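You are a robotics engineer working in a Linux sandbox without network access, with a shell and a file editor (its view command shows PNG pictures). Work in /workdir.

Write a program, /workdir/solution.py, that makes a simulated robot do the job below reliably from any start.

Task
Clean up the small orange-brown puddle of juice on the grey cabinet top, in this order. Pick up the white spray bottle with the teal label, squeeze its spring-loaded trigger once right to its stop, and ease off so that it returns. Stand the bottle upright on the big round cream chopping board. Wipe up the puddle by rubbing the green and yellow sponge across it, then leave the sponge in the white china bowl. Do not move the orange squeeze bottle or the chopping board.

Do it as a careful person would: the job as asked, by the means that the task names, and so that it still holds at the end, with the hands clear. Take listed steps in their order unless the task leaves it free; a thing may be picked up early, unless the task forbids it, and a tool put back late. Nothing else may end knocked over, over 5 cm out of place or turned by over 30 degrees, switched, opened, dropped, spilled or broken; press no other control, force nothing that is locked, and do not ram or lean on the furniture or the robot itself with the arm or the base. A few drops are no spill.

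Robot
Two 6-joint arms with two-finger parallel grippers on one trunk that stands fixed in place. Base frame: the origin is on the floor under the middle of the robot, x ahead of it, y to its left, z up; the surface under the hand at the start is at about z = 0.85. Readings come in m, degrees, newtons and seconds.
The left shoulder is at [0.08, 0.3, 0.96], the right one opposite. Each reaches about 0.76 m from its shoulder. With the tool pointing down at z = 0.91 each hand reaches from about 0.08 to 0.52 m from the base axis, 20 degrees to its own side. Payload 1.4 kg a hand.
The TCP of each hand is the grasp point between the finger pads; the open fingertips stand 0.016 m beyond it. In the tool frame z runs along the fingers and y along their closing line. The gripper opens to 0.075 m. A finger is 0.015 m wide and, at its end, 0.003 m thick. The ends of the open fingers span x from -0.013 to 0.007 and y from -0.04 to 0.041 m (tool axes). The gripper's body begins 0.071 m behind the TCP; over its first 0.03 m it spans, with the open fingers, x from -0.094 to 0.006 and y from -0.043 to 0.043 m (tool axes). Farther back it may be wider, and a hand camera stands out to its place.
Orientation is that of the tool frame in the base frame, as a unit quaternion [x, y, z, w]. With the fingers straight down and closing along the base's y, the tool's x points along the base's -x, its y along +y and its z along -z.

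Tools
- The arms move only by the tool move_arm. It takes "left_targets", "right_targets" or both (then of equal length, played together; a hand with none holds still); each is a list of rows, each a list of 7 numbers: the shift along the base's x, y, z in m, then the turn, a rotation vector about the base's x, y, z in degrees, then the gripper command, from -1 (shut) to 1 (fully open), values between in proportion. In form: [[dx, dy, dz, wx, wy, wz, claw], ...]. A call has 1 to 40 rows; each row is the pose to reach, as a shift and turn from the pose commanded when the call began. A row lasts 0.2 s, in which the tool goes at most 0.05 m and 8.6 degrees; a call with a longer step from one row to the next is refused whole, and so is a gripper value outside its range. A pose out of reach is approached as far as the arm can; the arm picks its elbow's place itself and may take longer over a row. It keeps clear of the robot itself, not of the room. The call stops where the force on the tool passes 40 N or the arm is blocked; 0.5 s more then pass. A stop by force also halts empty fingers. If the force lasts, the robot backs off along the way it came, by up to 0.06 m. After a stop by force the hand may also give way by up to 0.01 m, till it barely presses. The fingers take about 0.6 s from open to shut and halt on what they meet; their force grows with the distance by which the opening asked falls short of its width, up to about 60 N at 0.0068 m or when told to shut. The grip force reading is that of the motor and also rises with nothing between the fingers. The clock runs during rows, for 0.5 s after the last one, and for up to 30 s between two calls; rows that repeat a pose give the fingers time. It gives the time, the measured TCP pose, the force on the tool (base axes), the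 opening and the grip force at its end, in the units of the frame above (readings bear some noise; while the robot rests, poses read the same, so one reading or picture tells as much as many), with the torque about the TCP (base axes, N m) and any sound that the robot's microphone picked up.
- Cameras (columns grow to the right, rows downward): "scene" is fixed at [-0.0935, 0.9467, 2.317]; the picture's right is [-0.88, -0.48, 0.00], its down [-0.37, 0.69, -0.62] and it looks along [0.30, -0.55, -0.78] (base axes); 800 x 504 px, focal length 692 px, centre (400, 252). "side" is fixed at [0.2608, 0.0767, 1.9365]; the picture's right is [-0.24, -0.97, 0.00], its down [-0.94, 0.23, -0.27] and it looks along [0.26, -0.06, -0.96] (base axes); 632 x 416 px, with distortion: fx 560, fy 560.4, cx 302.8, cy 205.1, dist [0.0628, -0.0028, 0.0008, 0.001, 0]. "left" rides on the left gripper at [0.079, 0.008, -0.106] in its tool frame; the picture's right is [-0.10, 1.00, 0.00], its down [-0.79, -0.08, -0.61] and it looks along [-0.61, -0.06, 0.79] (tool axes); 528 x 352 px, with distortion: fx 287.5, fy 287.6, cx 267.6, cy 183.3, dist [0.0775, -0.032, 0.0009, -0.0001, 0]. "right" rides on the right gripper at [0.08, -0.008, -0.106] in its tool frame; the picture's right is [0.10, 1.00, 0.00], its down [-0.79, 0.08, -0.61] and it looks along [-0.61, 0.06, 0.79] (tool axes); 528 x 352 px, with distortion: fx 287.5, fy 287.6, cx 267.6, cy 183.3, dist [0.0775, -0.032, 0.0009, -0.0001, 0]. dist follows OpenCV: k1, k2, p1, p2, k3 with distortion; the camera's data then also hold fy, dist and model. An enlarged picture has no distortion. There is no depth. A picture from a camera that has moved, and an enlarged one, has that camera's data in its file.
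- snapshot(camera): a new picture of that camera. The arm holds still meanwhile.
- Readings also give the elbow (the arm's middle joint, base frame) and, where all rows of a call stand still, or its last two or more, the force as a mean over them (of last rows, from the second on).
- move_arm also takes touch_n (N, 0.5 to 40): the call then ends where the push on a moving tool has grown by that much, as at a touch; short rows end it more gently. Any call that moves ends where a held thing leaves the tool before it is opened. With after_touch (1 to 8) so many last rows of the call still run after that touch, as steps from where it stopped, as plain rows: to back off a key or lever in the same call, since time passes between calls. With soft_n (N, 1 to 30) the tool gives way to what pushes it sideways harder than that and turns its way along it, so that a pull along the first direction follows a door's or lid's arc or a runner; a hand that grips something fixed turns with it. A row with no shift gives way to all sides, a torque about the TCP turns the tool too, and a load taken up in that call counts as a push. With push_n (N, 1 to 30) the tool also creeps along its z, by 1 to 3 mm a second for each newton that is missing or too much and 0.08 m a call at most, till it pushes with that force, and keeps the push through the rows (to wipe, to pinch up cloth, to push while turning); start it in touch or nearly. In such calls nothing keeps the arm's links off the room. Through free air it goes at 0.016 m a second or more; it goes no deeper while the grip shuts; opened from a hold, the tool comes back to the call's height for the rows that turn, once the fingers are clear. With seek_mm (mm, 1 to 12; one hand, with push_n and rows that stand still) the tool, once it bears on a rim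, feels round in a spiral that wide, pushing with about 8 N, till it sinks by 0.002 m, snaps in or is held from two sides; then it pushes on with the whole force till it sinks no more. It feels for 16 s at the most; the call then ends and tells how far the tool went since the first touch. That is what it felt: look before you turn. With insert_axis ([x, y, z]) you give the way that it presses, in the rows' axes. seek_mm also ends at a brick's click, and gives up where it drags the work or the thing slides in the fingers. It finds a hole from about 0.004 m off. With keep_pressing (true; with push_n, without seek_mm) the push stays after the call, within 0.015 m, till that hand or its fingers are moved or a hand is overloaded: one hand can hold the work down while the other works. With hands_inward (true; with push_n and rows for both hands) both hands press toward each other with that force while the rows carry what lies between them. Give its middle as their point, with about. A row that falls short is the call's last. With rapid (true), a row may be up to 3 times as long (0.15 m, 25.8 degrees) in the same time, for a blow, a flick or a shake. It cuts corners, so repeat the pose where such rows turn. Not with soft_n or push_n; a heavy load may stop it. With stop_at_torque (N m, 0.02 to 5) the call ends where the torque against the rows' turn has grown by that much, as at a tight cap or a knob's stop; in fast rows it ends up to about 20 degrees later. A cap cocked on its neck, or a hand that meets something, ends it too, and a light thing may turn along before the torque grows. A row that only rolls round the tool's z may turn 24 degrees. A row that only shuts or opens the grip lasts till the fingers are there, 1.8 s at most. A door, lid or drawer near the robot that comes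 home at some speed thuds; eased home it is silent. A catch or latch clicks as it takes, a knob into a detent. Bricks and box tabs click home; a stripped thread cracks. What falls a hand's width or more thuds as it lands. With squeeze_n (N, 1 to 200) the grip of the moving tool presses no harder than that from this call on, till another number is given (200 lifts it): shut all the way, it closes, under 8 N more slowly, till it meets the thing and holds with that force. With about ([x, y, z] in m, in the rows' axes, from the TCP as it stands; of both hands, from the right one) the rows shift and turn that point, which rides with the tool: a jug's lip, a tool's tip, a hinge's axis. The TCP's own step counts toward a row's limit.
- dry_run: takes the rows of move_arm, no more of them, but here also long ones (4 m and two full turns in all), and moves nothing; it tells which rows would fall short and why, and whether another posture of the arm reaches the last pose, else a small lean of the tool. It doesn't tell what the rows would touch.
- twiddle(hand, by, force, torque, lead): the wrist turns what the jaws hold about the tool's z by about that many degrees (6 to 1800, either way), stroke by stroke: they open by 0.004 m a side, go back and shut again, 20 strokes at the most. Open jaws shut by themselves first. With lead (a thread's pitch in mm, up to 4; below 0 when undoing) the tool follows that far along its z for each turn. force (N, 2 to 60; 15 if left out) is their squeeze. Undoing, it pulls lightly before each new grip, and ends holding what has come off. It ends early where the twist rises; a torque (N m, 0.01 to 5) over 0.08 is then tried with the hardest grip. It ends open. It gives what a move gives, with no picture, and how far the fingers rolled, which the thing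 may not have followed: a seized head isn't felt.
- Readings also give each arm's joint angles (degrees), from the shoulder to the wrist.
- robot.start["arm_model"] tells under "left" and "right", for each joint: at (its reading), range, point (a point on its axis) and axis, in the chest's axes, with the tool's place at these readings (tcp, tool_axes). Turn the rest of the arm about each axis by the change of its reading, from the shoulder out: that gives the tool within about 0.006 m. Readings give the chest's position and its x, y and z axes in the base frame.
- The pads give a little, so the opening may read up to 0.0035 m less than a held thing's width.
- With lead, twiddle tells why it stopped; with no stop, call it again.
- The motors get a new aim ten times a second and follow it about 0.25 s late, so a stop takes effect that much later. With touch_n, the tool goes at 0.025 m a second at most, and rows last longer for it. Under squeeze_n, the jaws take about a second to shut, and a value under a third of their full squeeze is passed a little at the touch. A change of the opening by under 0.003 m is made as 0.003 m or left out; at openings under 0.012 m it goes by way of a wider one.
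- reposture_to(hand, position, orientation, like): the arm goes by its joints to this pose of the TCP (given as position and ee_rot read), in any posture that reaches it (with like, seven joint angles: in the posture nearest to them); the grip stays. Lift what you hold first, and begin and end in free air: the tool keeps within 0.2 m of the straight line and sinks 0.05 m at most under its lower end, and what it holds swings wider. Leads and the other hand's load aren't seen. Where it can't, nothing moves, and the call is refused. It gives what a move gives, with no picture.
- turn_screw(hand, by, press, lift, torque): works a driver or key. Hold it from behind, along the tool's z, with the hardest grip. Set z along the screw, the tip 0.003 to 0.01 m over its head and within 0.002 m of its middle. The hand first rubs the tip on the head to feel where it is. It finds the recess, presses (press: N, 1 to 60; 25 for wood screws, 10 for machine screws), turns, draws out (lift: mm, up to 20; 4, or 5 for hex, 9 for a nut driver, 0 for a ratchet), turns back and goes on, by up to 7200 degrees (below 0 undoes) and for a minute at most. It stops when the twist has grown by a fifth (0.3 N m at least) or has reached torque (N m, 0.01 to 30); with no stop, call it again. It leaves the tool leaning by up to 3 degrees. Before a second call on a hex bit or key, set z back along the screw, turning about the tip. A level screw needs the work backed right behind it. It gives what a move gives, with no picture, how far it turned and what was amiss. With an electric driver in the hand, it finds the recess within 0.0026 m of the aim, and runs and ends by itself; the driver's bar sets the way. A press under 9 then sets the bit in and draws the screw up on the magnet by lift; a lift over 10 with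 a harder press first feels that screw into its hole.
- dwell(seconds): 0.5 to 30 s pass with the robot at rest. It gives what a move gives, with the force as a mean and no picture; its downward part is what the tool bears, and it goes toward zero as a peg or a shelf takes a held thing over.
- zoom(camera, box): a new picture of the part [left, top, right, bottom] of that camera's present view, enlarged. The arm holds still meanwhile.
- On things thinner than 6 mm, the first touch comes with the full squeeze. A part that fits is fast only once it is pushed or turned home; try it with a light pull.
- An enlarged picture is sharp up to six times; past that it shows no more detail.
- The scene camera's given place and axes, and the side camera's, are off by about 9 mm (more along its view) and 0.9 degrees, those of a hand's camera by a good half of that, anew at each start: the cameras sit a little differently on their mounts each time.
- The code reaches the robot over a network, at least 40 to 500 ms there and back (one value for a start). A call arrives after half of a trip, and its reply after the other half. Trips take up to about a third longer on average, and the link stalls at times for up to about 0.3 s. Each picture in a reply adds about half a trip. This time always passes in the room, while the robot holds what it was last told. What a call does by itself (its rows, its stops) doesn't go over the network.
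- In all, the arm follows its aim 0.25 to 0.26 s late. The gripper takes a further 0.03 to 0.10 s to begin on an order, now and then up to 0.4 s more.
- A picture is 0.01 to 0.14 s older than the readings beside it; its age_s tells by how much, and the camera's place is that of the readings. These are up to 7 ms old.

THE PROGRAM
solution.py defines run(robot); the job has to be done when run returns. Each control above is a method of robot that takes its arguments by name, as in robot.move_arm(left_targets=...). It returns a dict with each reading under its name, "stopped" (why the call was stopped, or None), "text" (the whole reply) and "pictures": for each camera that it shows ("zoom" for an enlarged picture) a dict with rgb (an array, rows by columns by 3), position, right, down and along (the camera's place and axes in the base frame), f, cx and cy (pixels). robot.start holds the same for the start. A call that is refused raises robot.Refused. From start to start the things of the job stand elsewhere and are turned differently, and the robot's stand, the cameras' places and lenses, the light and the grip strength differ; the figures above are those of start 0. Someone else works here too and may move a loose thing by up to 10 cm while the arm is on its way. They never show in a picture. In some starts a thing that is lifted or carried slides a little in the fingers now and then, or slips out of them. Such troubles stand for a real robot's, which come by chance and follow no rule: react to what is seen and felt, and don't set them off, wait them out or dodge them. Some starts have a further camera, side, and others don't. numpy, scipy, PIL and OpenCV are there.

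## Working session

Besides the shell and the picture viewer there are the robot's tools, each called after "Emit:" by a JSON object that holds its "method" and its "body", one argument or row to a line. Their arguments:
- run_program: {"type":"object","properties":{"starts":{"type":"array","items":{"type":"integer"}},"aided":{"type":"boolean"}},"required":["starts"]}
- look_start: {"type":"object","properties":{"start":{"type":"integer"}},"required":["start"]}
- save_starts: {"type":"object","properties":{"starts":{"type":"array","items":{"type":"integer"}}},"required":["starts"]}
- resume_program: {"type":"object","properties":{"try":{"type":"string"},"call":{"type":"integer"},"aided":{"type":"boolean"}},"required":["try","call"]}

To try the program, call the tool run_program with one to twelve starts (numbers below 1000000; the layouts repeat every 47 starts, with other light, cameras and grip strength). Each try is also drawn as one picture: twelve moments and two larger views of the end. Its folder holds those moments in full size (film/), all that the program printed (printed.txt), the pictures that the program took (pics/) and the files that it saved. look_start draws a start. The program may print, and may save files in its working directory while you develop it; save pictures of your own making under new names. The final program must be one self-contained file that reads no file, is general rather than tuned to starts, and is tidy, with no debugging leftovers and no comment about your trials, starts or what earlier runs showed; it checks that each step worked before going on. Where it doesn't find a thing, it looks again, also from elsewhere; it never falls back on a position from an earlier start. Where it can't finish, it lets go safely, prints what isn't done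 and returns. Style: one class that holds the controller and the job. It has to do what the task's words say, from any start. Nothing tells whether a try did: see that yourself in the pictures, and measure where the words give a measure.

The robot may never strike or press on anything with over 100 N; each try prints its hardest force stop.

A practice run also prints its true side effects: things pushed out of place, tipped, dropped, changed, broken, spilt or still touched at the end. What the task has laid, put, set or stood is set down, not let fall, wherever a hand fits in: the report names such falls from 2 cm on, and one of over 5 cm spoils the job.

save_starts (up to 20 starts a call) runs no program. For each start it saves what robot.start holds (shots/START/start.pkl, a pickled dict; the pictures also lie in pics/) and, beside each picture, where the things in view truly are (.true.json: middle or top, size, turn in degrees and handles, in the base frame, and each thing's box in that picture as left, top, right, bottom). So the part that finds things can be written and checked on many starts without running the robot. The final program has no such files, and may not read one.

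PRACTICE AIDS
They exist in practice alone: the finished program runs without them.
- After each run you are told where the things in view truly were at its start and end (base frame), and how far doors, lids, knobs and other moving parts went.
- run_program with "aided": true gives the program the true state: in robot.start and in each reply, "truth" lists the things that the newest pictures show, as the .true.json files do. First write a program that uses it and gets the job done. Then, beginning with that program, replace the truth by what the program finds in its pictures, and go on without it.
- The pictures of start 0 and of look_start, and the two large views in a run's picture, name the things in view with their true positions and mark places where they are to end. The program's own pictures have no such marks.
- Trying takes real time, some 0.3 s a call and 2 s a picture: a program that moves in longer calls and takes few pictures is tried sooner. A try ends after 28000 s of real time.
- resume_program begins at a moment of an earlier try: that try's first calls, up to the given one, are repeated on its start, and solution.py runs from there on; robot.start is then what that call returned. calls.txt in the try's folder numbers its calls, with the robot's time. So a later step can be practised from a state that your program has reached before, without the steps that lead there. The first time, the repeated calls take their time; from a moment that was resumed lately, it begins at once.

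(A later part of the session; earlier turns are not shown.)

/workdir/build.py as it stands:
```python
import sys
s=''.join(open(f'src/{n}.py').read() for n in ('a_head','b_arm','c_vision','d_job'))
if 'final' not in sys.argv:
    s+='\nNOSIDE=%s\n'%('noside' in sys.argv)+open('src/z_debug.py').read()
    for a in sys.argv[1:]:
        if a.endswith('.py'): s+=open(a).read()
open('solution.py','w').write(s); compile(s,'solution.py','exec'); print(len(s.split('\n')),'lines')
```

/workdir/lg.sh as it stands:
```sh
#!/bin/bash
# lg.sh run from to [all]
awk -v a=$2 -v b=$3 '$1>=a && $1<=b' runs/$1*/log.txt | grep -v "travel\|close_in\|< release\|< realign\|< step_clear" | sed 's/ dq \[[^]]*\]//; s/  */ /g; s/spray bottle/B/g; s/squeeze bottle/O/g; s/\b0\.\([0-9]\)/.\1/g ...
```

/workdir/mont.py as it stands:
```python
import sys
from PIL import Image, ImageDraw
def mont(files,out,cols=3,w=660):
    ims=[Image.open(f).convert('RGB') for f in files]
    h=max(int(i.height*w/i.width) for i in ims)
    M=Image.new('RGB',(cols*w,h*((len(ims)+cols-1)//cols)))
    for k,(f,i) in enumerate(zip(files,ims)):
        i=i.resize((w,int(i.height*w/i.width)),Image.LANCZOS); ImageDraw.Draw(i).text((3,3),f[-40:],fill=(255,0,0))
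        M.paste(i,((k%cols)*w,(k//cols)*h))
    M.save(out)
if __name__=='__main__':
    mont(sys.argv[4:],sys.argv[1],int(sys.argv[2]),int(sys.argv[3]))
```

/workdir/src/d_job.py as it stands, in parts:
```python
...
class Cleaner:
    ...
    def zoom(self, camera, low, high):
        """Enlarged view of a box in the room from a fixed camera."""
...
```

View /workdir/v/a.png

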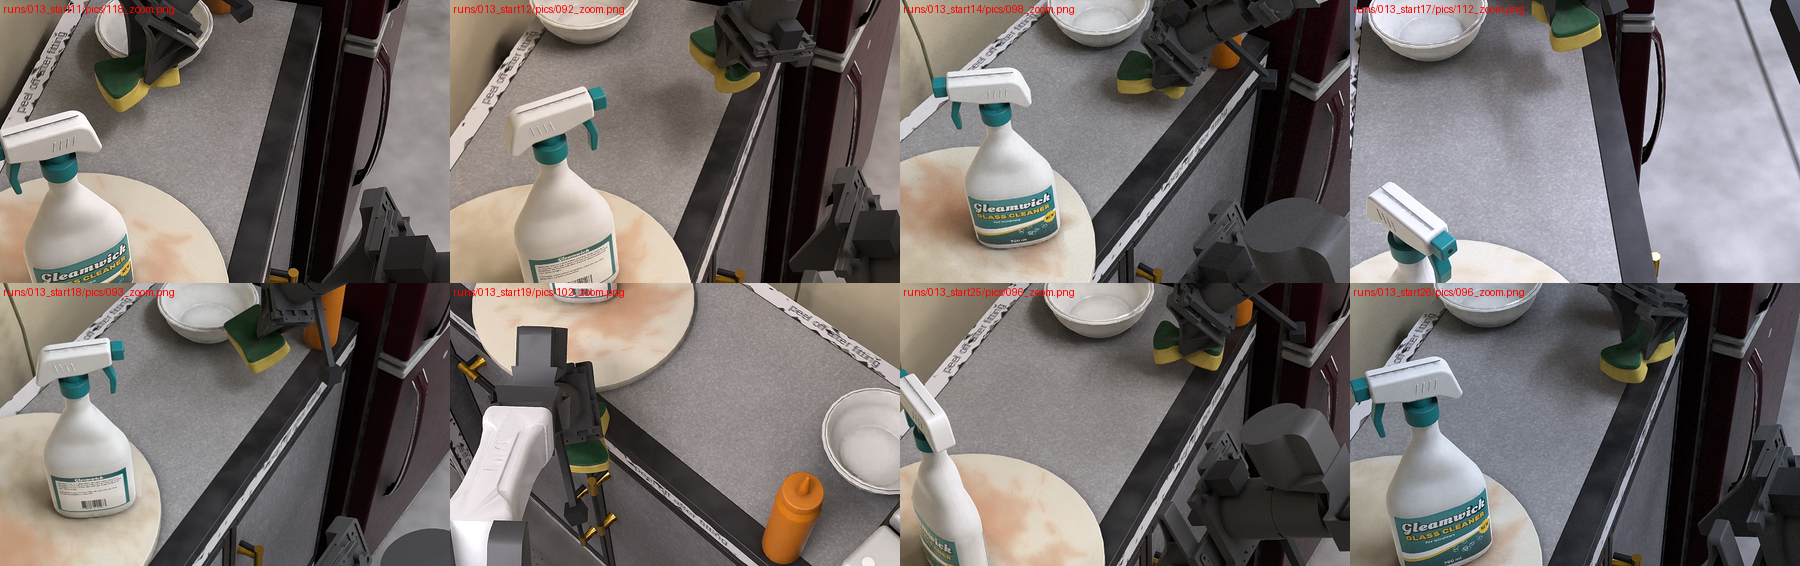

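```bash
cd /workdir && grep -m2 "squeeze bottle" runs/013_start14/log.txt | cut -c1-150; cat > solution.py <<'E'
import numpy as np
def run(robot):
    for cam in ("scene","side"):
        p=robot.snapshot(camera=cam)["pictures"][cam]
        d=np.array([.66,-.2,.9])-p["position"]; z=d@p["along"]; u=p["cx"]+p["f"]*(d@p["right"])/z; v=p["cy"]+p["f"]*(d@p["down"])/z; r=.17*p["f"]/z
        o=robot.zoom(camera=cam,box=[int(u-r),max(0,int(v-r*.7)),int(u+r),int(v+r*.7)])
        print([(t["name"],t["centre"],t.get("yaw")) for t in o["truth"] if t["name"] in ("sponge","china bowl")])
    robot.snapshot(camera="right"); robot.snapshot(camera="left")
E
```

```text
  0  < spot squeeze bottle = (0.6588,<0.5227 -0.2782 0.8500 o -1 0 0>) TRUE [0.532, -0.257, 0.956] yaw 174.0 tilt 1 
  0  < spot squeeze bottle = (0.6712,<0.5199 -0.2652 0.8500 o 1 0 0>) TRUE [0.532, -0.257, 0.956] yaw 174.0 tilt 1 
```

Emit:
{"method": "resume_program", "body": {
  "try": "013_start14",
  "call": 85,
  "aided": true
}}

```text
start 14: the program ran to its end; ended at 171 s after 6 calls; force stops 0; side effects: china bowl is still touched; bench sponge is still touched; picture: runs/014_start14/film.png
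truly, at the start (base frame, m): spray bottle middle [0.695, -0.046, 0.985], turned -168.0 degrees; spray bottle trigger middle [0.731, -0.038, 1.075], turned to -0.0 degrees (shut 0.0, open 20.0); chopping board middle [0.636, 0.255, 0.858], turned -78.0 degrees; sponge middle [0.532, -0.175, 0.867]; china bowl middle [0.738, -0.22, 0.878], turned 108.0 degrees; chilli squeeze bottle middle [0.532, -0.257, 0.956], turned 174.0 degrees; cabinet drawer middle [0.599, 0.283, 0.688], slid to 0.0 (shut 0.0, open 0.26); sink scraper middle [0.678, 0.546, 0.859], turned -88.0 degrees; freezer door middle [0.387, -0.615, 1.005], turned to 0.0 degrees (shut 0.0, open 110.0); tall cabinet door middle [0.494, -0.121, 0.466], turned to 0.0 degrees (shut 0.0, open 88.0)
truly, at the end (base frame, m): spray bottle middle [0.589, 0.187, 1.001], turned -138.0 degrees; spray bottle trigger middle [0.616, 0.211, 1.092], turned to -0.0 degrees (shut 0.0, open 20.0); chopping board middle [0.636, 0.255, 0.858], turned -78.0 degrees; sponge middle [0.746, -0.218, 0.89]; china bowl middle [0.737, -0.22, 0.878], turned 106.0 degrees; chilli squeeze bottle middle [0.532, -0.257, 0.956], turned 174.0 degrees
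truly, parts that move: spray bottle trigger turns from 0 (shut) to 20 (open) degrees: -0 at the start, -0 to 20 on the way, -0 at the end; cabinet drawer slides from 0 (shut) to 260 (open) mm: 0 at the start, 0 to 0 on the way, 0 at the end; freezer door turns from 0 (shut) to 110 (open) degrees: 0 at the start, 0 to 0 on the way, 0 at the end; tall cabinet door turns from 0 (shut) to 88 (open) degrees: 0 at the start, 0 to 0 on the way, 0 at the end
[('sponge', [0.746, -0.218, 0.89], None), ('china bowl', [0.737, -0.22, 0.878], 106.0)]
[('sponge', [0.746, -0.218, 0.89], None), ('china bowl', [0.737, -0.22, 0.878], 106.0)]
```

```bash
cd /workdir && python build.py && ls runs/014_start14/pics | grep png | tr '\n' ' '; python mont.py v/a.png 3 600 $(ls runs/014_start14/pics/*zoom.png | tail -2) $(ls runs/014_start14/pics/*right.png | tail -1)
```

```text
1528 lines
108_scene.png 109_zoom.png 110_side.png 111_zoom.png 112_right.png 113_left.png 
```

View /workdir/v/a.png

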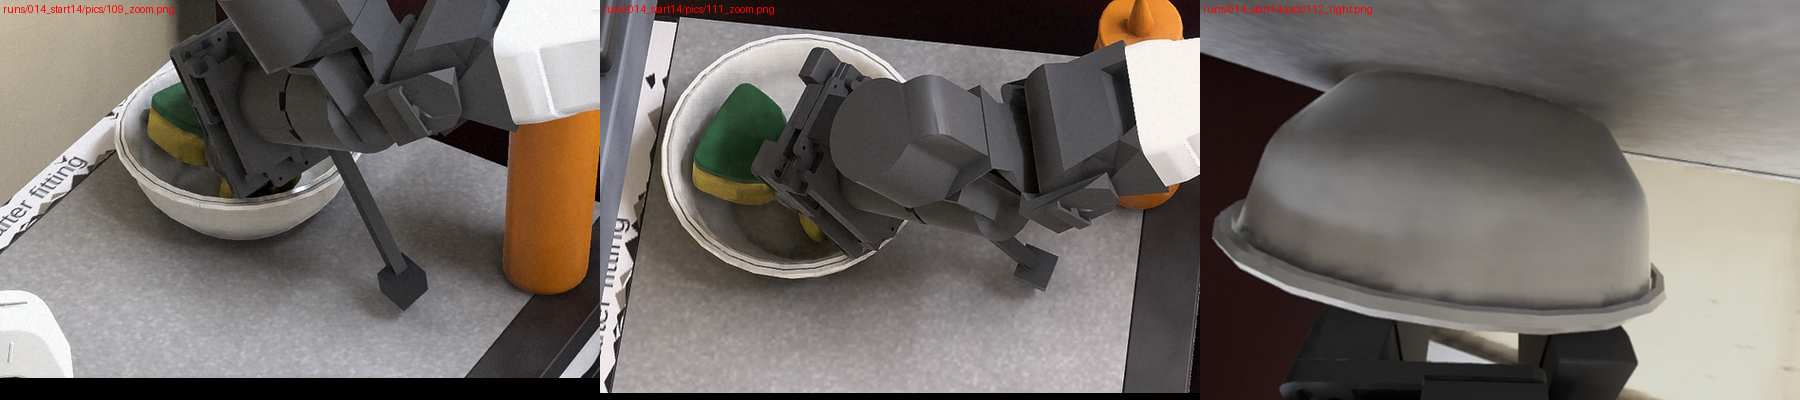

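```bash
cd /workdir && grep -h -o "hand out of reach.*" runs/01[23]*/log.txt | sort | uniq -c | cut -c1-260; grep -h "stopped in" runs/013*/log.txt | cut -c1-300; ./lg.sh 013_start11 0 4 | tail -9; grep -c "^ *[0-9]* *\. " runs/013*/log.txt | tr '\n' ' '; grep -h "click" runs/013*/log.txt | sed 's/ dq \[[^]]*\]//' | cut -c1-150; grep -c "> wipe" runs/01[23]*/log.txt | tr '\n' ' '
```

```text
      1 hand out of reach, approached as far as the arm can: row 1 (row 1: the arm can't take that pose from this posture; short by 0.0 m and 3.0 degrees)"]
      1 hand out of reach, approached as far as the arm can: row 1 (row 1: the arm can't take that pose from this posture; short by 0.0 m and 4.0 degrees)"]
      1 hand out of reach, approached as far as the arm can: row 1 (row 1: the arm is stretched; short by 0.0 m and 3.0 degrees)']
      1 hand out of reach, approached as far as the arm can: row 1 (row 1: the arm would meet the robot's body; short by 0.005 m and 0.0 degrees)"]
      1 hand out of reach, approached as far as the arm can: row 1 (row 1: the arm would meet the robot's body; short by 0.011 m and 1.0 degrees)"]
      1 hand out of reach, approached as far as the arm can: row 1 (row 1: the arm would meet the robot's body; short by 0.012 m and 1.0 degrees)"]
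      1 hand out of reach, approached as far as the arm can: row 1 (row 1: the arm would meet the robot's body; short by 0.013 m and 1.0 degrees)"]
      1 hand out of reach, approached as far as the arm can: row 1 (row 1: the arm would meet the robot's body; short by 0.014 m and 1.0 degrees)"]
 43  . 88.1 r 6 <0.5598 0.1732 1.1509 t 41 -1 3> e [-2  1  9] dq [ 0.1 -0.4  0.  -1.  -0.   0.2] F10 lag105 w 0.0238 60.5 ['stops so far: 1', 'stopped in row 6 (right hand): the arm was blocked; the commanded pose is now the measured one']
 49  . 95.1 r 6 <0.5632 0.1742 1.1513 t 41 -4 3> e [2 3 9] dq [ 0.1 -0.4  2.8 -7.  -0.  -0.1] F3 lag69 w 0.0238 59.8 ['stops so far: 2', 'stopped in row 6 (right hand): the arm was blocked; the commanded pose is now the measured one']
 55  . 102.0 r 6 <0.5683 0.1789 1.1518 t 41 -7 3> e [ 7  7 10] dq [  0.    1.2   2.9 -11.6   0.   -0. ] F1 lag69 w 0.0238 59.7 ['stops so far: 3', 'stopped in row 6 (right hand): the arm was blocked; the commanded pose is now the measured one']
 1 . 16.3 l 8 <.2463 .3133 .8789 t -13 52 11> e [-56 0 -58] F3 lag81 ["left hand out of reach, approached as far as the arm can: row 1 (row 1: the arm would meet the robot's body; short by .005 m and 
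 1 route gaps -.031 -.031 .038 .1s
 2 . 20.7 l 18 <.3114 .2800 1.0642 t -4 27 0> e [4 2 5] F4 lag7 
 3 fingers .75 [-2.116 -2.923 -.345]
 3 fingers .60 [-1.784 -2.586 -.815]
 3 < calibrate left = None 
 3 > step_clear right
 4 . 23.8 r 8 <.3476 -.2684 .9468 t 0 74 0> e [0 0 0] F2 lag1 
 4 route gaps .056 .034 .034 .0s
runs/013_start11/log.txt:72 runs/013_start12/log.txt:52 runs/013_start14/log.txt:56 runs/013_start17/log.txt:63 runs/013_start18/log.txt:54 runs/013_start19/log.txt:56 runs/013_start25/log.txt:54 runs/013_start26/log.txt:55  37  . 73.3 l 2 <0.6077 -0.0702 1.0957 t -67 -11 -1> e [-1 -2  0] F2 lag12 w 0.0497 56.7 ['heard: click']
 38  . 75.5 l 2 <0.6295 -0.0665 1.0851 t -70 -13 0> e [3 2 2] F3 lag15 w 0.0528 58.7 ['heard: click']
 40  . 80.5 l 2 <0.6505 0.0051 1.0944 t -68 -15 0> e [-3 -3  2] F5 lag4 w 0.0527 56.5 ['heard: click']
 49  . 75.2 r 2 <0.5816 -0.0998 1.1040 t 43 -16 -2> e [ 3 -3  2] F2 lag4 w 0.0528 56.1 ['heard: click']
 37  . 70.0 l 2 <0.6718 -0.0721 1.0846 t -56 -13 0> e [ 4  4 -1] F3 lag9 w 0.0506 49.4 ['heard: click']
 44  . 85.5 r 2 <0.6530 -0.0669 1.1132 t 37 -16 0> e [-2  3  2] F5 lag7 w 0.0528 51.7 ['heard: click']
 43  . 71.9 r 2 <0.6365 -0.0695 1.0840 t 27 -13 3> e [-1  4 -1] F4 lag6 w 0.0511 52.9 ['heard: click']
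 39  . 76.0 l 2 <0.6529 -0.0486 1.0704 t -52 -11 -2> e [-1 -1  0] F7 lag6 w 0.0529 52.0 ['heard: click']
runs/012_start10/log.txt:1 runs/012_start11/log.txt:0 runs/012_start19/log.txt:1 runs/012_start5/log.txt:1 runs/012_start6/log.txt:1 runs/012_start7/log.txt:1 runs/012_start8/log.txt:1 runs/012_start9/log.txt:1 runs/013_start11/log.txt:1 runs/013_start12/log.txt:1 runs/013_start14/log.txt:1 runs/013_start17/log.txt:1 runs/013_start18/log.txt:1 runs/013_start19/log.txt:1 runs/013_start25/log.txt:1 runs/013_start26/log.txt:1 
```

```bash
cd /workdir && ./lg.sh 013_start11 40 64 | grep -v "spot\|stand_on" | cut -c1-110;  grep -h -B1 "from this posture" runs/01[23]*/log.txt | cut -c1-170
```

```text
 40 . 80.4 l 14 <.3058 .2784 1.0601 t -5 28 1> e [-1 0 1] F4 lag11 w .0747 .0 
 41 . 85.5 r 22 <.5596 .1706 1.1738 t 40 0 3> e [-2 -2 3] F9 lag102 w .0238 59.7 
 43 . 88.1 r 6 <.5598 .1732 1.1509 t 41 -1 3> e [-2 1 9] F10 lag105 w .0238 60.5 ['stops so far: 1', 'stopped 
 44 . 89.6 r 4 <.5598 .1691 1.1563 t 40 -0 2> e [ -2 -3 -15] F8 lag119 w .0238 60.1 ['stops so far: 1']
 45 . 90.6 r 2 <.5609 .1703 1.1542 t 40 1 3> e [ -1 -1 -17] F15 lag103 w .0238 60.0 ['stops so far: 1']
 46 . 91.6 r 2 <.5612 .1732 1.1534 t 40 0 3> e [ 0 2 -18] F10 lag89 w .0238 60.1 ['stops so far: 1']
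 47 . 92.6 r 2 <.5632 .1726 1.1529 t 40 0 3> e [ 2 1 -18] F21 lag87 w .0238 59.7 ['stops so far: 1']
 49 . 95.1 r 6 <.5632 .1742 1.1513 t 41 -4 3> e [2 3 9] F3 lag69 w .0238 59.8 ['stops so far: 2', 'stopped in 
 50 . 96.4 r 3 <.5697 .1777 1.1544 t 41 -4 3> e [ 8 6 -17] F15 lag86 w .0238 59.7 ['stops so far: 2']
 51 . 97.4 r 2 <.5680 .1797 1.1545 t 41 -4 3> e [ 7 8 -17] F11 lag86 w .0238 59.9 ['stops so far: 2']
 52 . 98.4 r 2 <.5699 .1777 1.1542 t 41 -3 3> e [ 8 6 -17] F14 lag87 w .0238 60.2 ['stops so far: 2']
 53 . 99.4 r 2 <.5682 .1797 1.1546 t 41 -4 3> e [ 7 8 -16] F5 lag86 w .0238 60.2 ['stops so far: 2']
 55 . 102.0 r 6 <.5683 .1789 1.1518 t 41 -7 3> e [ 7 7 10] F1 lag69 w .0238 59.7 ['stops so far: 3', 'stopped 
 56 . 103.7 r 5 <.5772 .1849 1.1544 t 40 -4 3> e [ 16 13 -17] F17 lag89 w .0238 60.1 ['stops so far: 3']
 57 . 104.7 r 2 <.5755 .1841 1.1583 t 41 -4 3> e [ 14 12 -13] F15 lag127 w .0238 59.8 ['stops so far: 3']
 58 . 105.7 r 2 <.5662 .1783 1.1895 t 41 -6 3> e [ 5 7 18] F23 lag119 w .0238 60.6 ['stops so far: 3']
 59 . 106.7 r 2 <.5677 .1763 1.1891 t 41 -6 3> e [ 6 5 18] F11 lag124 w .0238 60.0 ['stops so far: 3']
 61 . 108.7 r 6 <.5687 .1796 1.1572 t 41 -5 3> e [ 7 8 15] F12 lag121 w .0238 59.9 ['stops so far: 3']
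 62 . 110.5 r 6 <.5644 .1742 1.1525 t 41 -5 3> e [ 3 3 10] F2 lag30 w .0238 60.3 ['stops so far: 3']
 63 . 111.3 r 1 <.5650 .1751 1.1498 t 41 -5 3> e [4 3 8] F7 lag9 w .0238 60.4 ['stops so far: 3']
 63 > release right [ 0 0 -1.] .1
 64 . 112.5 r 2 <.5654 .1774 1.1553 t 41 -7 3> e [ 4 6 13] F8 lag14 w .0379 .1 ['stops so far: 3']
 85  > release right [-0.882 -0.076 -0.466] 0.065
 86   . 170.8 r 2 <0.7275 -0.2057 0.9089 t -21 25 -2> e [8 2 6] dq [ 0.1  0.1  0.6 -4.   0.3  0.2] F8 lag19 w 0.0463 5.8 ["right hand out of reach, approached as far as t
--
 48  > release right [ 0  0 -1.] 0.1
 49   . 96.2 r 2 <0.5778 0.1896 1.1404 t 40 -5 -1> e [-1  0  7] dq [ 0.1 -0.2  0.1 -1.2  0.1  0.4] F1 lag20 w 0.038 0.2 ["right hand out of reach, approached as far as th
```

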